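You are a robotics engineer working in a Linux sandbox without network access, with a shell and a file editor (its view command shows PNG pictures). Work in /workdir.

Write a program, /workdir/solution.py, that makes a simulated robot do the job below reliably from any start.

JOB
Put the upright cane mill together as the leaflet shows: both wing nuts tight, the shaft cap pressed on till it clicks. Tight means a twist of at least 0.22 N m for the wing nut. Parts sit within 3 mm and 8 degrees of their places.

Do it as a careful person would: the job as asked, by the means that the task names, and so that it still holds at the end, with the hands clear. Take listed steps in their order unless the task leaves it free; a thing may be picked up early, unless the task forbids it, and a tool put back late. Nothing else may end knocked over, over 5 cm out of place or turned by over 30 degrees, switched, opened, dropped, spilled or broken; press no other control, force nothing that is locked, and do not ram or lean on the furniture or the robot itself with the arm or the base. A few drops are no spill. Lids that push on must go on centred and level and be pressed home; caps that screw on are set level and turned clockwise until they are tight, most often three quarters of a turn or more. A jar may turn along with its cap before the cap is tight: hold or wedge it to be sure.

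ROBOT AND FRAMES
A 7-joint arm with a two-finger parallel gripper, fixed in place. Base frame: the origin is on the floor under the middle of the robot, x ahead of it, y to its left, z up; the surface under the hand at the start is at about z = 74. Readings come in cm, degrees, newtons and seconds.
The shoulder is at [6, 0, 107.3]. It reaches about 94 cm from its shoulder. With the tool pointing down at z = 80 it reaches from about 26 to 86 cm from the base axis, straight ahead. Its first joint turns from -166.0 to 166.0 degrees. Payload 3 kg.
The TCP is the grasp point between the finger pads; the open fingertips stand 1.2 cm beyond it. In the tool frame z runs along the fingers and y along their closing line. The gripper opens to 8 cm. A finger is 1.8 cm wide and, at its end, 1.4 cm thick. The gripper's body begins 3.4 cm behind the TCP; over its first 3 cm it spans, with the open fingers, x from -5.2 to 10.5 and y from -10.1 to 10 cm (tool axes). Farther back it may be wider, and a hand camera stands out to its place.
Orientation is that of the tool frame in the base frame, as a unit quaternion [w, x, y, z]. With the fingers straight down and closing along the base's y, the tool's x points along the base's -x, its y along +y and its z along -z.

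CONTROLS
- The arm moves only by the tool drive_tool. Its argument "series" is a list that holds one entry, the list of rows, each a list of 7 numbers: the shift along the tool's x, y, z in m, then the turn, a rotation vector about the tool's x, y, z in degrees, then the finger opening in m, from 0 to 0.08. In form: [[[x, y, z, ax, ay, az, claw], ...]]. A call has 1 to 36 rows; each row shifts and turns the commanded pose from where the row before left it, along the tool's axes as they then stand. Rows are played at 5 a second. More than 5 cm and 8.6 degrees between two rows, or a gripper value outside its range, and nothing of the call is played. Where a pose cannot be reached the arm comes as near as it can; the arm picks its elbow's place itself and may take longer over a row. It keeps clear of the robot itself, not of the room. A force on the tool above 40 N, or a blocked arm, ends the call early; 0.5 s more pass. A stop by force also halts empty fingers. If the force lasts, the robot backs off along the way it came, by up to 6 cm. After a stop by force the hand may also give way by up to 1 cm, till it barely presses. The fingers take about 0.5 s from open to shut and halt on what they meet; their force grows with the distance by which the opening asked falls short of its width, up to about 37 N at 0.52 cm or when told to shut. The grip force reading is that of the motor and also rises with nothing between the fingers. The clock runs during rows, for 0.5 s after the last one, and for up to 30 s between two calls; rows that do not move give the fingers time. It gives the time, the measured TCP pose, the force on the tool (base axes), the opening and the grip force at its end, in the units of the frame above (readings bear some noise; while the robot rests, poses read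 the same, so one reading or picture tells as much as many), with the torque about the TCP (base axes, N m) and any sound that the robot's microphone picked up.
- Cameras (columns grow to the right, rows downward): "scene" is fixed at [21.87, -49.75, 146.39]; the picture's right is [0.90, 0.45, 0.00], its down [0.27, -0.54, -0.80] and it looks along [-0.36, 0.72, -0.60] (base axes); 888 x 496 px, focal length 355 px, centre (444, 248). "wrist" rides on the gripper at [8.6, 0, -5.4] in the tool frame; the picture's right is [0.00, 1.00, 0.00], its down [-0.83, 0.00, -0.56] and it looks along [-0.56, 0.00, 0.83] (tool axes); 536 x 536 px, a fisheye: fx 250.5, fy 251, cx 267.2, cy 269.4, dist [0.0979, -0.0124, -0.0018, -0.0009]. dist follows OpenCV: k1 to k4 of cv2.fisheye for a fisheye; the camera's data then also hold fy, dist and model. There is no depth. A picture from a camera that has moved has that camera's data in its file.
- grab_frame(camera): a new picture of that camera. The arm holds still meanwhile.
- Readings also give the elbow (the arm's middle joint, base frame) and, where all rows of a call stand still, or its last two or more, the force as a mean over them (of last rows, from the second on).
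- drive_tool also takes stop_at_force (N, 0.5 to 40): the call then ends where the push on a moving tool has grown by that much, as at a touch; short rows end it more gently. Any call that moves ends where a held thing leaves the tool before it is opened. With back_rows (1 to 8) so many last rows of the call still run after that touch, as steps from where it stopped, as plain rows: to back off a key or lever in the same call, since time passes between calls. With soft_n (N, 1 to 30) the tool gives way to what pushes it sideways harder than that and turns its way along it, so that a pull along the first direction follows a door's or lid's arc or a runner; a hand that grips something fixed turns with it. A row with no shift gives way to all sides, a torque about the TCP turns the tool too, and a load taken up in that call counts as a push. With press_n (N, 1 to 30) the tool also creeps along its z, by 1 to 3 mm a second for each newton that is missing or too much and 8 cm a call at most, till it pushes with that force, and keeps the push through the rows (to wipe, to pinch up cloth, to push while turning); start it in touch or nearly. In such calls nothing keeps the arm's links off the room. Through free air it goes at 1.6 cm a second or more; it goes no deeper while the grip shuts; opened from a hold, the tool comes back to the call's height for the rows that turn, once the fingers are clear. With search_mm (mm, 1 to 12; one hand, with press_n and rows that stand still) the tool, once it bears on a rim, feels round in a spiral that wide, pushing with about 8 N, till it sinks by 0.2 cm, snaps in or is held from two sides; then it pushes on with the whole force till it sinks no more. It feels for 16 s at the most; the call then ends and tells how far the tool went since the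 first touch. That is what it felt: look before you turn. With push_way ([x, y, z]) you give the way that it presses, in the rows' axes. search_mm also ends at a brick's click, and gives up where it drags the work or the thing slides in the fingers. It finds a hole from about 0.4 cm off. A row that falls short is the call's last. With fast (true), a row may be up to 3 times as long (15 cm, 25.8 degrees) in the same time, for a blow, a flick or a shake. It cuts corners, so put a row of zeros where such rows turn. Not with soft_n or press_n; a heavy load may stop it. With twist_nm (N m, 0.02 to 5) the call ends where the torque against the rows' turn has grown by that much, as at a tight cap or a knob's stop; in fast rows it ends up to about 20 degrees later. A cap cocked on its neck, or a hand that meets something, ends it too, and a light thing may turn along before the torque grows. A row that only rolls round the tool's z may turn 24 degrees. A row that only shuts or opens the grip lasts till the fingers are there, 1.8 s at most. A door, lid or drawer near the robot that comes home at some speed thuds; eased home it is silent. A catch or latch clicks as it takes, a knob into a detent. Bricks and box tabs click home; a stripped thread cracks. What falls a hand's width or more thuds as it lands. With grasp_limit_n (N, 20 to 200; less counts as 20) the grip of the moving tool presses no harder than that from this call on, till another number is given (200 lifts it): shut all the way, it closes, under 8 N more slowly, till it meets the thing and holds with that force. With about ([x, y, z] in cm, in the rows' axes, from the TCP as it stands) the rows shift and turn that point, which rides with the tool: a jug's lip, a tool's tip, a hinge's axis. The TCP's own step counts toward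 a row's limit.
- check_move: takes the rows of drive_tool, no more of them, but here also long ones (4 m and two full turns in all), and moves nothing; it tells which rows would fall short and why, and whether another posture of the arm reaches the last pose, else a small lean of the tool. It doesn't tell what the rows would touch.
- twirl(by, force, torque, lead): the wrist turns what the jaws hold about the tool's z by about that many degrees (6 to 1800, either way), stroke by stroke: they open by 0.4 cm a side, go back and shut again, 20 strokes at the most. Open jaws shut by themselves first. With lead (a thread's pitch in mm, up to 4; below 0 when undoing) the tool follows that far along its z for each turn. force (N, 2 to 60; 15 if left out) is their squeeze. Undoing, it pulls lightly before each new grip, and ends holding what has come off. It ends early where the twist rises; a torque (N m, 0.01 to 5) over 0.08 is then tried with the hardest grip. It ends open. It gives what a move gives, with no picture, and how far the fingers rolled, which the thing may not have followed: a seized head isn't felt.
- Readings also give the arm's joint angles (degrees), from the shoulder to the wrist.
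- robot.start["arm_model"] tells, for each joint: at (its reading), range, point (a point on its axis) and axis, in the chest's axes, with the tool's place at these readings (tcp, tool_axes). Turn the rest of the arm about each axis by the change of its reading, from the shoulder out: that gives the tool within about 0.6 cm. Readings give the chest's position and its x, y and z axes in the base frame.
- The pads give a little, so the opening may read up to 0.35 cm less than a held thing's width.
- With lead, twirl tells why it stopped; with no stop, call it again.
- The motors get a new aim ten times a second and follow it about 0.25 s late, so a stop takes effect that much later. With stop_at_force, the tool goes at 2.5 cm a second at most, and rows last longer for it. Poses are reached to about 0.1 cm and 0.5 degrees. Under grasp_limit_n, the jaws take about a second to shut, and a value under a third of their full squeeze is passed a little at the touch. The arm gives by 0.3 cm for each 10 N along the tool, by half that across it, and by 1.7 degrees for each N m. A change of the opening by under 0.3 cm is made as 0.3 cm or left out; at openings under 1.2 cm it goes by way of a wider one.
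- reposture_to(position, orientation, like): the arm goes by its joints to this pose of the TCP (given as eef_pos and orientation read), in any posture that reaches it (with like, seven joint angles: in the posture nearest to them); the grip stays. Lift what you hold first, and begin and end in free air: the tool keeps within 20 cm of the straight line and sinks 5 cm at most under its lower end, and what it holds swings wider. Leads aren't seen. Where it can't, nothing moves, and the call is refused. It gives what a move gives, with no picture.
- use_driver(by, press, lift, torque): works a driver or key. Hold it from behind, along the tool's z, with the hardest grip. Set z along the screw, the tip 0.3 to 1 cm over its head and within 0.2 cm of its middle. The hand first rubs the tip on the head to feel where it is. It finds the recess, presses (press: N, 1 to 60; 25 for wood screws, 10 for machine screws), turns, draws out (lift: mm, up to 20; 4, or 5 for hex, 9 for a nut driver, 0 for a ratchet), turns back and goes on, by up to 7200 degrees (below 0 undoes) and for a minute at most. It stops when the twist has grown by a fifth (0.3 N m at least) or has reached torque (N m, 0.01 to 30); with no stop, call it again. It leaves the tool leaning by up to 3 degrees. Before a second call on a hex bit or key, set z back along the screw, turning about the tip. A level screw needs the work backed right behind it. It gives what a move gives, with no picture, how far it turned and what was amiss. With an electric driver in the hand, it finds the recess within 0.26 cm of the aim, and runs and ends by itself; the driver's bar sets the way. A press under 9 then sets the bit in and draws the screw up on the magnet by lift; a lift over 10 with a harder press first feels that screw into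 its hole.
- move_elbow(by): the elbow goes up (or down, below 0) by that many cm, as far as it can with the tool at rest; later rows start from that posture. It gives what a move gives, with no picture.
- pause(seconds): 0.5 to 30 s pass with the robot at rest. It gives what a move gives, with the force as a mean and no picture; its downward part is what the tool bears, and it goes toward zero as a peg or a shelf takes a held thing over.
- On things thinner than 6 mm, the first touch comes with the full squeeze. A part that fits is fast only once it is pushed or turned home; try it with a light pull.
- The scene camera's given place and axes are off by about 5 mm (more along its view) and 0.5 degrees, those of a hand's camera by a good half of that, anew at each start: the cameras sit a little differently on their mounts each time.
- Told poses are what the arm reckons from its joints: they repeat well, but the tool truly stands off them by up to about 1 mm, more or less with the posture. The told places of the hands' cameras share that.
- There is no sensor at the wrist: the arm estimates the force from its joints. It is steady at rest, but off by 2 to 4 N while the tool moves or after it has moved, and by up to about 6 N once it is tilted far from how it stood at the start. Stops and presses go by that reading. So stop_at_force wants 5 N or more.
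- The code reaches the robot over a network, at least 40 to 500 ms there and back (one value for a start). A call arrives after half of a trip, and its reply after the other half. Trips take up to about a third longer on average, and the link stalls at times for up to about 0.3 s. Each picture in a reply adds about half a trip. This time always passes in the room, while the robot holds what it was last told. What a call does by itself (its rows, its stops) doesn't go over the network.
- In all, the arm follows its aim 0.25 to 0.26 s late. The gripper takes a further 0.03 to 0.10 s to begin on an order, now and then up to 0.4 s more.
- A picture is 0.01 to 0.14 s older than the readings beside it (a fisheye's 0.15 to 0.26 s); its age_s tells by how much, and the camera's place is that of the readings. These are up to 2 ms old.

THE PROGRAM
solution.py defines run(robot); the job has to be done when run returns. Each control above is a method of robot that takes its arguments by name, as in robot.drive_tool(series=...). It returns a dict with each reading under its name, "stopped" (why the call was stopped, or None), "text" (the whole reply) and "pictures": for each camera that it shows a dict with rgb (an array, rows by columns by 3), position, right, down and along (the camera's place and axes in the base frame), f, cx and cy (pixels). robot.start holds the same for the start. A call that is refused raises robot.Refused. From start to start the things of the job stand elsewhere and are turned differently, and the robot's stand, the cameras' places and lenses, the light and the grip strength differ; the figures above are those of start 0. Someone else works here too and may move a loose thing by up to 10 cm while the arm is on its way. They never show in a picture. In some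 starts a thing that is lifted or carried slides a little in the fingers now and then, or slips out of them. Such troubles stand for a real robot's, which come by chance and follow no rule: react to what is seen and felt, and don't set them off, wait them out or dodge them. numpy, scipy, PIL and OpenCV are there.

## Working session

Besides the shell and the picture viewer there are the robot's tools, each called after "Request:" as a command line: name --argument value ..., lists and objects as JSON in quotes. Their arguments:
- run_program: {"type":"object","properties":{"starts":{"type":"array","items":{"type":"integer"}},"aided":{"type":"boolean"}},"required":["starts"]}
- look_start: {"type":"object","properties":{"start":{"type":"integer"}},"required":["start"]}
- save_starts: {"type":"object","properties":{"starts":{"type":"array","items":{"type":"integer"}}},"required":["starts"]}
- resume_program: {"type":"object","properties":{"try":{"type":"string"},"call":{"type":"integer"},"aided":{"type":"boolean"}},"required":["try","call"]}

Start 0 reads:
t: 0.0
eef_pos: [39.66, 24.32, 111.22]
orientation: [-0.001, 0.0, 1.0, -0.001]
contact_force: [0.0, 0.0, 0.0]
torque: [0.0, 0.0, 0.0]
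grip_width: 7.99
finger_force: 0.1
joint angles: [35.2, -24.9, 0.6, 138.0, 0.3, 67.0, 35.6]
elbow: [1.19, -3.3, 139.41]
chest position: [-0.01, 0.01, 107.29]
chest axes: [[1.0, -0.0002, 0.0], [0.0002, 1.0, 0.0], [0.0, 0.0, 1.0]]
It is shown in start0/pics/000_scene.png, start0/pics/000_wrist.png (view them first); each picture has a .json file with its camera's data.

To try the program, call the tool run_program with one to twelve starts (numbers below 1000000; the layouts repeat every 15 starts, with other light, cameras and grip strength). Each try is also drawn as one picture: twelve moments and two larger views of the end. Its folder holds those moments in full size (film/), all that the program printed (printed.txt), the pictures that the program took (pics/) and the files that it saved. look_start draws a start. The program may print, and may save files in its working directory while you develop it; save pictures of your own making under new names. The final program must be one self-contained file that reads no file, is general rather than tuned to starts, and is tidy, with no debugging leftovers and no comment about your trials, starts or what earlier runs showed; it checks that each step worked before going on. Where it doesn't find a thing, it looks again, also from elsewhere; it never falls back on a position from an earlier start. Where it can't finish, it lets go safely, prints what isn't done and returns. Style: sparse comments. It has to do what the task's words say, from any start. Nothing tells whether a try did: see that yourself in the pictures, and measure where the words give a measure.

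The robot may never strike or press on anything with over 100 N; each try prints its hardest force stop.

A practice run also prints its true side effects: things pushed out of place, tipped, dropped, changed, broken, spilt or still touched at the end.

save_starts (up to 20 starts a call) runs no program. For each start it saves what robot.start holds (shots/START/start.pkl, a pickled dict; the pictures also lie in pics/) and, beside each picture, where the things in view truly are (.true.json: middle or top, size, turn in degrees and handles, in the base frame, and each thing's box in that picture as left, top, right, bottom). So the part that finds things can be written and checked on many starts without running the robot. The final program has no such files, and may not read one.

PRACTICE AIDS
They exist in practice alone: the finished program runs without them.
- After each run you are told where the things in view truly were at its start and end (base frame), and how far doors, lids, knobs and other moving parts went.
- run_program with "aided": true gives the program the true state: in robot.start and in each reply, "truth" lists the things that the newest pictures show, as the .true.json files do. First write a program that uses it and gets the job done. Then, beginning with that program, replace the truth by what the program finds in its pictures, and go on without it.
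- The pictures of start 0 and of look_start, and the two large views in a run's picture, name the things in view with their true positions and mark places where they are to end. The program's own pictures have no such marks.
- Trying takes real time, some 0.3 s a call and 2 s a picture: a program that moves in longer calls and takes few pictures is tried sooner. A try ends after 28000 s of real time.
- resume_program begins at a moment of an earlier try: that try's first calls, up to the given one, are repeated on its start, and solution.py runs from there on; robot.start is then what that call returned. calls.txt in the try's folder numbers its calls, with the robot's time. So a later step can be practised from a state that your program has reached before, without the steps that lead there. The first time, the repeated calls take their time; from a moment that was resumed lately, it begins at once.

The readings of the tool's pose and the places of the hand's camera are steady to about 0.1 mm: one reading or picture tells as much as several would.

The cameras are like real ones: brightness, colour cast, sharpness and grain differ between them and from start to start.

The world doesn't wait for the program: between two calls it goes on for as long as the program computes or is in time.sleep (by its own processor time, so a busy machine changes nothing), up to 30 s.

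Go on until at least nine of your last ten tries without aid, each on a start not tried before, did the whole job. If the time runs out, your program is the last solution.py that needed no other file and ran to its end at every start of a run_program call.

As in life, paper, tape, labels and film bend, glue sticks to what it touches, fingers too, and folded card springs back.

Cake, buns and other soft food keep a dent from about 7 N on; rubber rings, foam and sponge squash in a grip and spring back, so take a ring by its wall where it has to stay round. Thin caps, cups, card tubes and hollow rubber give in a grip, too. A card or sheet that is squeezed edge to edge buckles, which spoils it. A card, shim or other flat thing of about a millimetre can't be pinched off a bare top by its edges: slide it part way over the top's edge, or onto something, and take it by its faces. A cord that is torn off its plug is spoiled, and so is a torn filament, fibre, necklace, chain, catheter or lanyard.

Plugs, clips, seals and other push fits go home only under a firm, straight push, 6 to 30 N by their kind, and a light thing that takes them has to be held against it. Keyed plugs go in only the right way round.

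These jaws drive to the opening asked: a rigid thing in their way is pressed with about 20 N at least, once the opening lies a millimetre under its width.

```bash
cd /workdir; ls -laR . | head -50; cat start0/pics/*.json; nproc; free -g; python3 -c "import cv2, scipy, numpy; print(cv2.__version__, scipy.__version__, numpy.__version__)"
```

```text
.:
total 16
drwxr-xr-x  4 agent agent 4096 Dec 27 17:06 .
drwxr-xr-x 22 root  root  4096 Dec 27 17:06 ..
drwxr-xr-x  2 agent agent 4096 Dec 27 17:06 pics
drwxr-xr-x  3 agent agent 4096 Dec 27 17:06 start0

./pics:
total 8
drwxr-xr-x 2 agent agent 4096 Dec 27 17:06 .
drwxr-xr-x 4 agent agent 4096 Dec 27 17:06 ..

./start0:
total 12
drwxr-xr-x 3 agent agent 4096 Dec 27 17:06 .
drwxr-xr-x 4 agent agent 4096 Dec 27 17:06 ..
drwxr-xr-x 2 agent agent 4096 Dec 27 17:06 pics

./start0/pics:
total 1012
drwxr-xr-x 2 agent agent   4096 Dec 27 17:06 .
drwxr-xr-x 3 agent agent   4096 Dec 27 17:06 ..
-rw-r--r-- 1 agent agent    195 Jan  1  1970 000_scene.json
-rw-r--r-- 1 agent agent 621035 Jan  1  1970 000_scene.png
-rw-r--r-- 1 agent agent    267 Jan  1  1970 000_wrist.json
-rw-r--r-- 1 agent agent 395124 Jan  1  1970 000_wrist.png
{"position": [21.87, -49.75, 146.39], "right": [0.895, 0.4461, 0.0], "down": [0.2668, -0.5352, -0.8015], "along": [-0.3576, 0.7173, -0.5981], "f": 354.8, "cx": 444.0, "cy": 248.0, "age_s": 0.029}{"position": [31.02, 24.34, 116.65], "right": [-0.0013, 1.0, -0.0009], "down": [0.8278, 0.0016, 0.561], "along": [0.561, 0.0, -0.8278], "f": 250.5, "cx": 267.2, "cy": 269.4, "fy": 251.0, "dist": [0.0979, -0.0124, -0.0018, -0.0009], "model": "fisheye", "age_s": 0.248}2
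               total        used        free      shared  buff/cache   available
Mem:               3           0           3           0           0           3
Swap:              0           0           0
4.12.0 1.16.1 2.3.5
```

View /workdir/start0/pics/000_scene.png

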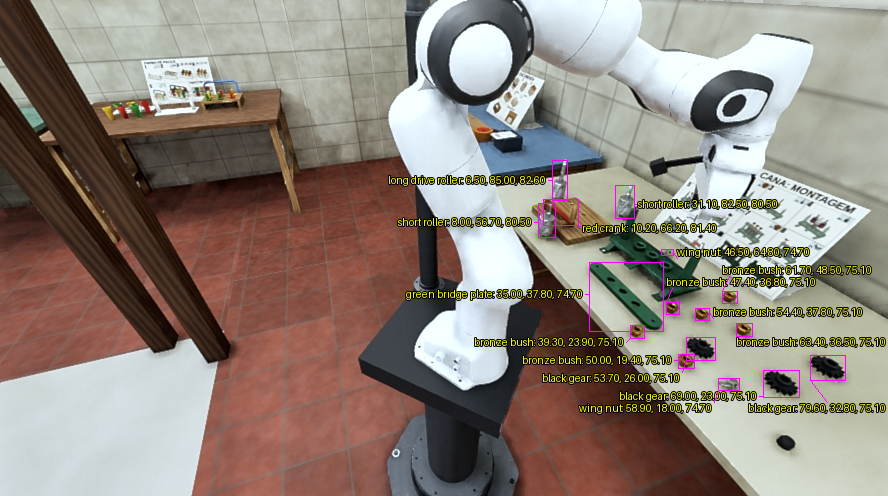

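View /workdir/start0/pics/000_wrist.png

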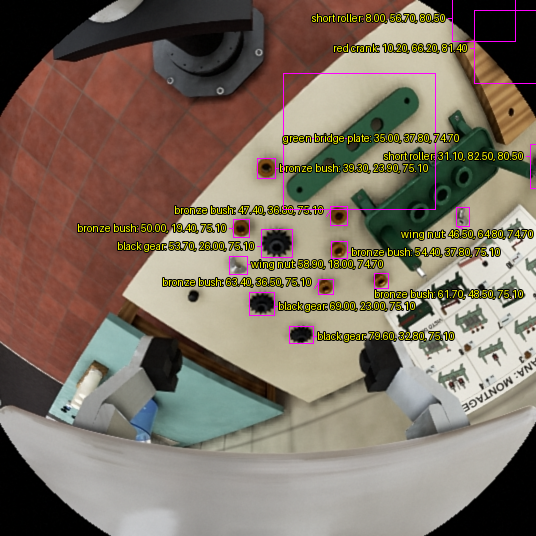

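Request:
save_starts --starts '[0,1,2,3,4,5,6,7,8,9,10,11,12,13,14]'

```text
shots/0: start.pkl, pics/000_scene.true.json, pics/000_wrist.true.json
shots/1: start.pkl, pics/000_scene.true.json, pics/000_wrist.true.json
shots/2: start.pkl, pics/000_scene.true.json, pics/000_wrist.true.json
shots/3: start.pkl, pics/000_scene.true.json, pics/000_wrist.true.json
shots/4: start.pkl, pics/000_scene.true.json, pics/000_wrist.true.json
shots/5: start.pkl, pics/000_scene.true.json, pics/000_wrist.true.json
shots/6: start.pkl, pics/000_scene.true.json, pics/000_wrist.true.json
shots/7: start.pkl, pics/000_scene.true.json, pics/000_wrist.true.json
shots/8: start.pkl, pics/000_scene.true.json, pics/000_wrist.true.json
shots/9: start.pkl, pics/000_scene.true.json, pics/000_wrist.true.json
shots/10: start.pkl, pics/000_scene.true.json, pics/000_wrist.true.json
shots/11: start.pkl, pics/000_scene.true.json, pics/000_wrist.true.json
shots/12: start.pkl, pics/000_scene.true.json, pics/000_wrist.true.json
shots/13: start.pkl, pics/000_scene.true.json, pics/000_wrist.true.json
shots/14: start.pkl, pics/000_scene.true.json, pics/000_wrist.true.json
```

Request:
look_start --start 1

```text
t: 0.0
eef_pos: [52.27, -7.38, 108.13]
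orientation: [0.0, 0.001, 1.0, 0.0]
contact_force: [0.0, 0.0, 0.0]
torque: [0.0, 0.0, 0.0]
grip_width: 8.0
finger_force: 0.0
joint angles: [-7.5, -14.0, -1.5, 132.5, -0.4, 61.4, -8.7]
elbow: [6.4, -0.3, 139.99]
chest position: [-0.0, -0.02, 107.3]
chest axes: [[1.0, 0.0, 0.0], [0.0, 1.0, 0.0], [0.0, 0.0, 1.0]]
pictures: runs/002_start1/pics/000_scene.png, runs/002_start1/pics/000_wrist.png
```

```bash
cd /workdir; ls -R shots/0; cat shots/0/pics/000_scene.true.json; echo; cat shots/0/pics/000_wrist.true.json; python3 -c "
import pickle
d=pickle.load(open('shots/0/start.pkl','rb'))
for k,v in d.items():
    if k=='pictures':
        for c,p in v.items():
            print(c,{a:(b if a!='rgb' else b.shape) for a,b in p.items()})
    else: print(k,repr(v))
"
```

```text
shots/0:
pics
start.pkl

shots/0/pics:
000_scene.json
000_scene.png
000_scene.true.json
000_wrist.json
000_wrist.png
000_wrist.true.json
{"time_s": 0.0, "things": [{"name": "bronze bush", "centre": [50.0, 19.4, 75.1], "size": [3.0, 3.0, 2.2], "yaw": 155.0, "tilt": 0, "foot_top_z": [74.0, 76.2], "box": [678, 354, 694, 368]}, {"name": "bronze bush", "centre": [54.4, 37.8, 75.1], "size": [3.0, 3.0, 2.2], "yaw": -163.0, "tilt": 0, "foot_top_z": [74.0, 76.2], "box": [695, 308, 709, 320]}, {"name": "bronze bush", "centre": [47.4, 36.8, 75.1], "size": [3.0, 3.0, 2.2], "yaw": 148.0, "tilt": 0, "foot_top_z": [74.0, 76.2], "box": [666, 302, 679, 314]}, {"name": "bronze bush", "centre": [63.4, 36.5, 75.1], "size": [3.0, 3.0, 2.2], "yaw": -157.0, "tilt": 0, "foot_top_z": [74.0, 76.2], "box": [736, 323, 752, 336]}, {"name": "bronze bush", "centre": [39.3, 23.9, 75.1], "size": [3.0, 3.0, 2.2], "yaw": 60.0, "tilt": 0, "foot_top_z": [74.0, 76.2], "box": [630, 325, 644, 338]}, {"name": "bronze bush", "centre": [61.7, 48.5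, 75.1], "size": [3.0, 3.0, 2.2], "yaw": -165.0, "tilt": 0, "foot_top_z": [74.0, 76.2], "box": [722, 291, 737, 303]}, {"name": "short roller", "centre": [8.0, 56.7, 80.5], "size": [4.9, 4.9, 13.1], "yaw": -68.0, "tilt": 0, "foot_top_z": [74.0, 87.1], "box": [538, 203, 555, 237]}, {"name": "black gear", "centre": [79.6, 32.8, 75.1], "size": [5.7, 5.6, 2.2], "yaw": 66.0, "tilt": 0, "foot_top_z": [74.0, 76.2], "box": [810, 355, 845, 380]}, {"name": "long drive roller", "centre": [6.5, 85.0, 82.6], "size": [4.9, 4.9, 17.2], "yaw": -46.0, "tilt": 0, "foot_top_z": [74.0, 91.2], "box": [552, 160, 567, 200]}, {"name": "black gear", "centre": [53.7, 26.0, 75.1], "size": [5.7, 5.6, 2.2], "yaw": -114.0, "tilt": 0, "foot_top_z": [74.0, 76.2], "box": [686, 337, 715, 360]}, {"name": "short roller", "centre": [31.1, 82.5, 80.5], "size": [4.9, 4.9, 13.1], "yaw": -112.0, "tilt": 0, "foot_top_z": [74.0, 87.1], "box": [615, 185, 634, 218]}, {"name": "black gear", "centre": [69.0, 23.0, 75.1], "size": [5.7, 5.6, 2.2], "yaw": 20.0, "tilt": 0, "foot_top_z": [74.0, 76.2], "box": [763, 370, 799, 397]}, {"name": "green bridge plate", "centre": [35.0, 37.8, 74.7], "size": [27.0, 4.6, 1.4], "yaw": -46.0, "tilt": 0, "foot_top_z": [74.0, 75.4], "box": [589, 262, 663, 331]}, {"name": "red crank", "centre": [10.2, 66.2, 81.4], "size": [17.2, 2.7, 9.6], "yaw": -45.0, "tilt": 0, "foot_top_z": [76.6, 86.2], "box": [543, 199, 578, 225]}, {"name": "wing nut", "centre": [46.5, 64.8, 74.7], "size": [4.4, 1.9, 2.4], "yaw": -139.0, "tilt": 117, "foot_top_z": [73.3, 76.1], "box": [661, 249, 673, 255]}, {"name": "wing nut", "centre": [58.9, 18.0, 74.7], "size": [4.4, 1.9, 2.4], "yaw": -138.0, "tilt": 117, "foot_top_z": [73.3, 76.1], "box": [718, 378, 739, 390]}]}
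{"time_s": 0.0, "things": [{"name": "bronze bush", "centre": [50.0, 19.4, 75.1], "size": [3.0, 3.0, 2.2], "yaw": 155.0, "tilt": 0, "foot_top_z": [74.0, 76.2], "box": [233, 219, 249, 237]}, {"name": "bronze bush", "centre": [54.4, 37.8, 75.1], "size": [3.0, 3.0, 2.2], "yaw": -163.0, "tilt": 0, "foot_top_z": [74.0, 76.2], "box": [331, 241, 347, 258]}, {"name": "bronze bush", "centre": [47.4, 36.8, 75.1], "size": [3.0, 3.0, 2.2], "yaw": 148.0, "tilt": 0, "foot_top_z": [74.0, 76.2], "box": [330, 206, 347, 225]}, {"name": "bronze bush", "centre": [63.4, 36.5, 75.1], "size": [3.0, 3.0, 2.2], "yaw": -157.0, "tilt": 0, "foot_top_z": [74.0, 76.2], "box": [318, 279, 333, 294]}, {"name": "bronze bush", "centre": [39.3, 23.9, 75.1], "size": [3.0, 3.0, 2.2], "yaw": 60.0, "tilt": 0, "foot_top_z": [74.0, 76.2], "box": [257, 158, 275, 178]}, {"name": "bronze bush", "centre": [61.7, 48.5, 75.1], "size": [3.0, 3.0, 2.2], "yaw": -165.0, "tilt": 0, "foot_top_z": [74.0, 76.2], "box": [374, 273, 388, 288]}, {"name": "short roller", "centre": [8.0, 56.7, 80.5], "size": [4.9, 4.9, 13.1], "yaw": -68.0, "tilt": 0, "foot_top_z": [74.0, 87.1], "box": [452, -8, 515, 41]}, {"name": "black gear", "centre": [79.6, 32.8, 75.1], "size": [5.7, 5.6, 2.2], "yaw": 66.0, "tilt": 0, "foot_top_z": [74.0, 76.2], "box": [289, 326, 313, 343]}, {"name": "long drive roller", "centre": [6.5, 85.0, 82.6], "size": [4.9, 4.9, 17.2], "yaw": -46.0, "tilt": 0, "foot_top_z": [74.0, 91.2]}, {"name": "black gear", "centre": [53.7, 26.0, 75.1], "size": [5.7, 5.6, 2.2], "yaw": -114.0, "tilt": 0, "foot_top_z": [74.0, 76.2], "box": [261, 229, 292, 257]}, {"name": "short roller", "centre": [31.1, 82.5, 80.5], "size": [4.9, 4.9, 13.1], "yaw": -112.0, "tilt": 0, "foot_top_z": [74.0, 87.1], "box": [530, 144, 573, 188]}, {"name": "black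 gear", "centre": [69.0, 23.0, 75.1], "size": [5.7, 5.6, 2.2], "yaw": 20.0, "tilt": 0, "foot_top_z": [74.0, 76.2], "box": [249, 292, 274, 315]}, {"name": "green bridge plate", "centre": [35.0, 37.8, 74.7], "size": [27.0, 4.6, 1.4], "yaw": -46.0, "tilt": 0, "foot_top_z": [74.0, 75.4], "box": [283, 73, 435, 209]}, {"name": "red crank", "centre": [10.2, 66.2, 81.4], "size": [17.2, 2.7, 9.6], "yaw": -45.0, "tilt": 0, "foot_top_z": [76.6, 86.2], "box": [474, 10, 543, 83]}, {"name": "wing nut", "centre": [46.5, 64.8, 74.7], "size": [4.4, 1.9, 2.4], "yaw": -139.0, "tilt": 117, "foot_top_z": [73.3, 76.1], "box": [456, 207, 469, 226]}, {"name": "wing nut", "centre": [58.9, 18.0, 74.7], "size": [4.4, 1.9, 2.4], "yaw": -138.0, "tilt": 117, "foot_top_z": [73.3, 76.1], "box": [229, 256, 247, 274]}]}stopped None
text 't: 0.0\neef_pos: [39.66, 24.32, 111.22]\norientation: [-0.001, 0.0, 1.0, -0.001]\ncontact_force: [0.0, 0.0, 0.0]\ntorque: [0.0, 0.0, 0.0]\ngrip_width: 7.99\nfinger_force: 0.1\njoint angles: [35.2, -24.9, 0.6, 138.0, 0.3, 67.0, 35.6]\nelbow: [1.19, -3.3, 139.41]\nchest position: [-0.01, 0.01, 107.29]\nchest axes: [[1.0, -0.0002, 0.0], [0.0002, 1.0, 0.0], [0.0, 0.0, 1.0]]'
t 0.0
eef_pos [39.66, 24.32, 111.22]
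orientation [-0.001, 0.0, 1.0, -0.001]
contact_force [0.0, 0.0, 0.0]
torque [0.0, 0.0, 0.0]
grip_width 7.99
finger_force 0.1
joint angles [35.2, -24.9, 0.6, 138.0, 0.3, 67.0, 35.6]
elbow [1.19, -3.3, 139.41]
chest position [-0.01, 0.01, 107.29]
chest axes [[1.0, -0.0002, 0.0], [0.0002, 1.0, 0.0], [0.0, 0.0, 1.0]]
scene {'position': array([ 21.87, -49.75, 146.39]), 'right': array([0.895 , 0.4461, 0.    ]), 'down': array([ 0.2668, -0.5352, -0.8015]), 'along': array([-0.3576,  0.7173, -0.5981]), 'f': 354.8, 'cx': 444.0, 'cy': 248.0, 'age_s': 0.029, 'rgb': (496, 888, 3)}
wrist {'position': array([ 31.02,  24.34, 116.65]), 'right': array([-1.3e-03,  1.0e+00, -9.0e-04]), 'down': array([0.8278, 0.0016, 0.561 ]), 'along': array([ 0.561 ,  0.    , -0.8278]), 'f': 250.5, 'cx': 267.2, 'cy': 269.4, 'fy': 251.0, 'dist': array([ 0.0979, -0.0124, -0.0018, -0.0009]), 'model': 'fisheye', 'age_s': 0.248, 'rgb': (536, 536, 3)}
arm_model {'at': [35.18, -24.86, 0.63, 138.0, 0.28, 66.96, 35.63], 'range': [[-164.0, 164.0], [-99.0, 99.0], [-164.0, 164.0], [6.0, 174.0], [-164.0, 164.0], [-33.0, 179.0], [-209.0, 119.0]], 'point': [[6.0, 0.0, 0.0], [6.0, 0.0, 0.0], [-4.86, -7.65, 28.67], [1.21, -3.27, 32.14], [32.52, 19.23, 24.63], [32.52, 19.23, 24.63], [39.65, 24.34, 13.92]], 'axis': [[0.0, 0.0, 1.0], [-0.5762, 0.8173, 0.0], [-0.3436, -0.2422, 0.9074], [-0.5842, 0.8116, -0.0046], [0.7473, 0.5358, -0.393], [-0.5827, 0.8127, -0.0002], [-0.0013, -0.0012, -1.0]], 'slides': [False, False, False, False, False, False, False], 'tcp': [39.64, 24.33, 3.92], 'tool_axes': [[-1.0, -0.0002, 0.0013], [-0.0002, 1.0, -0.0012], [-0.0013, -0.0012, -1.0]]}
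```

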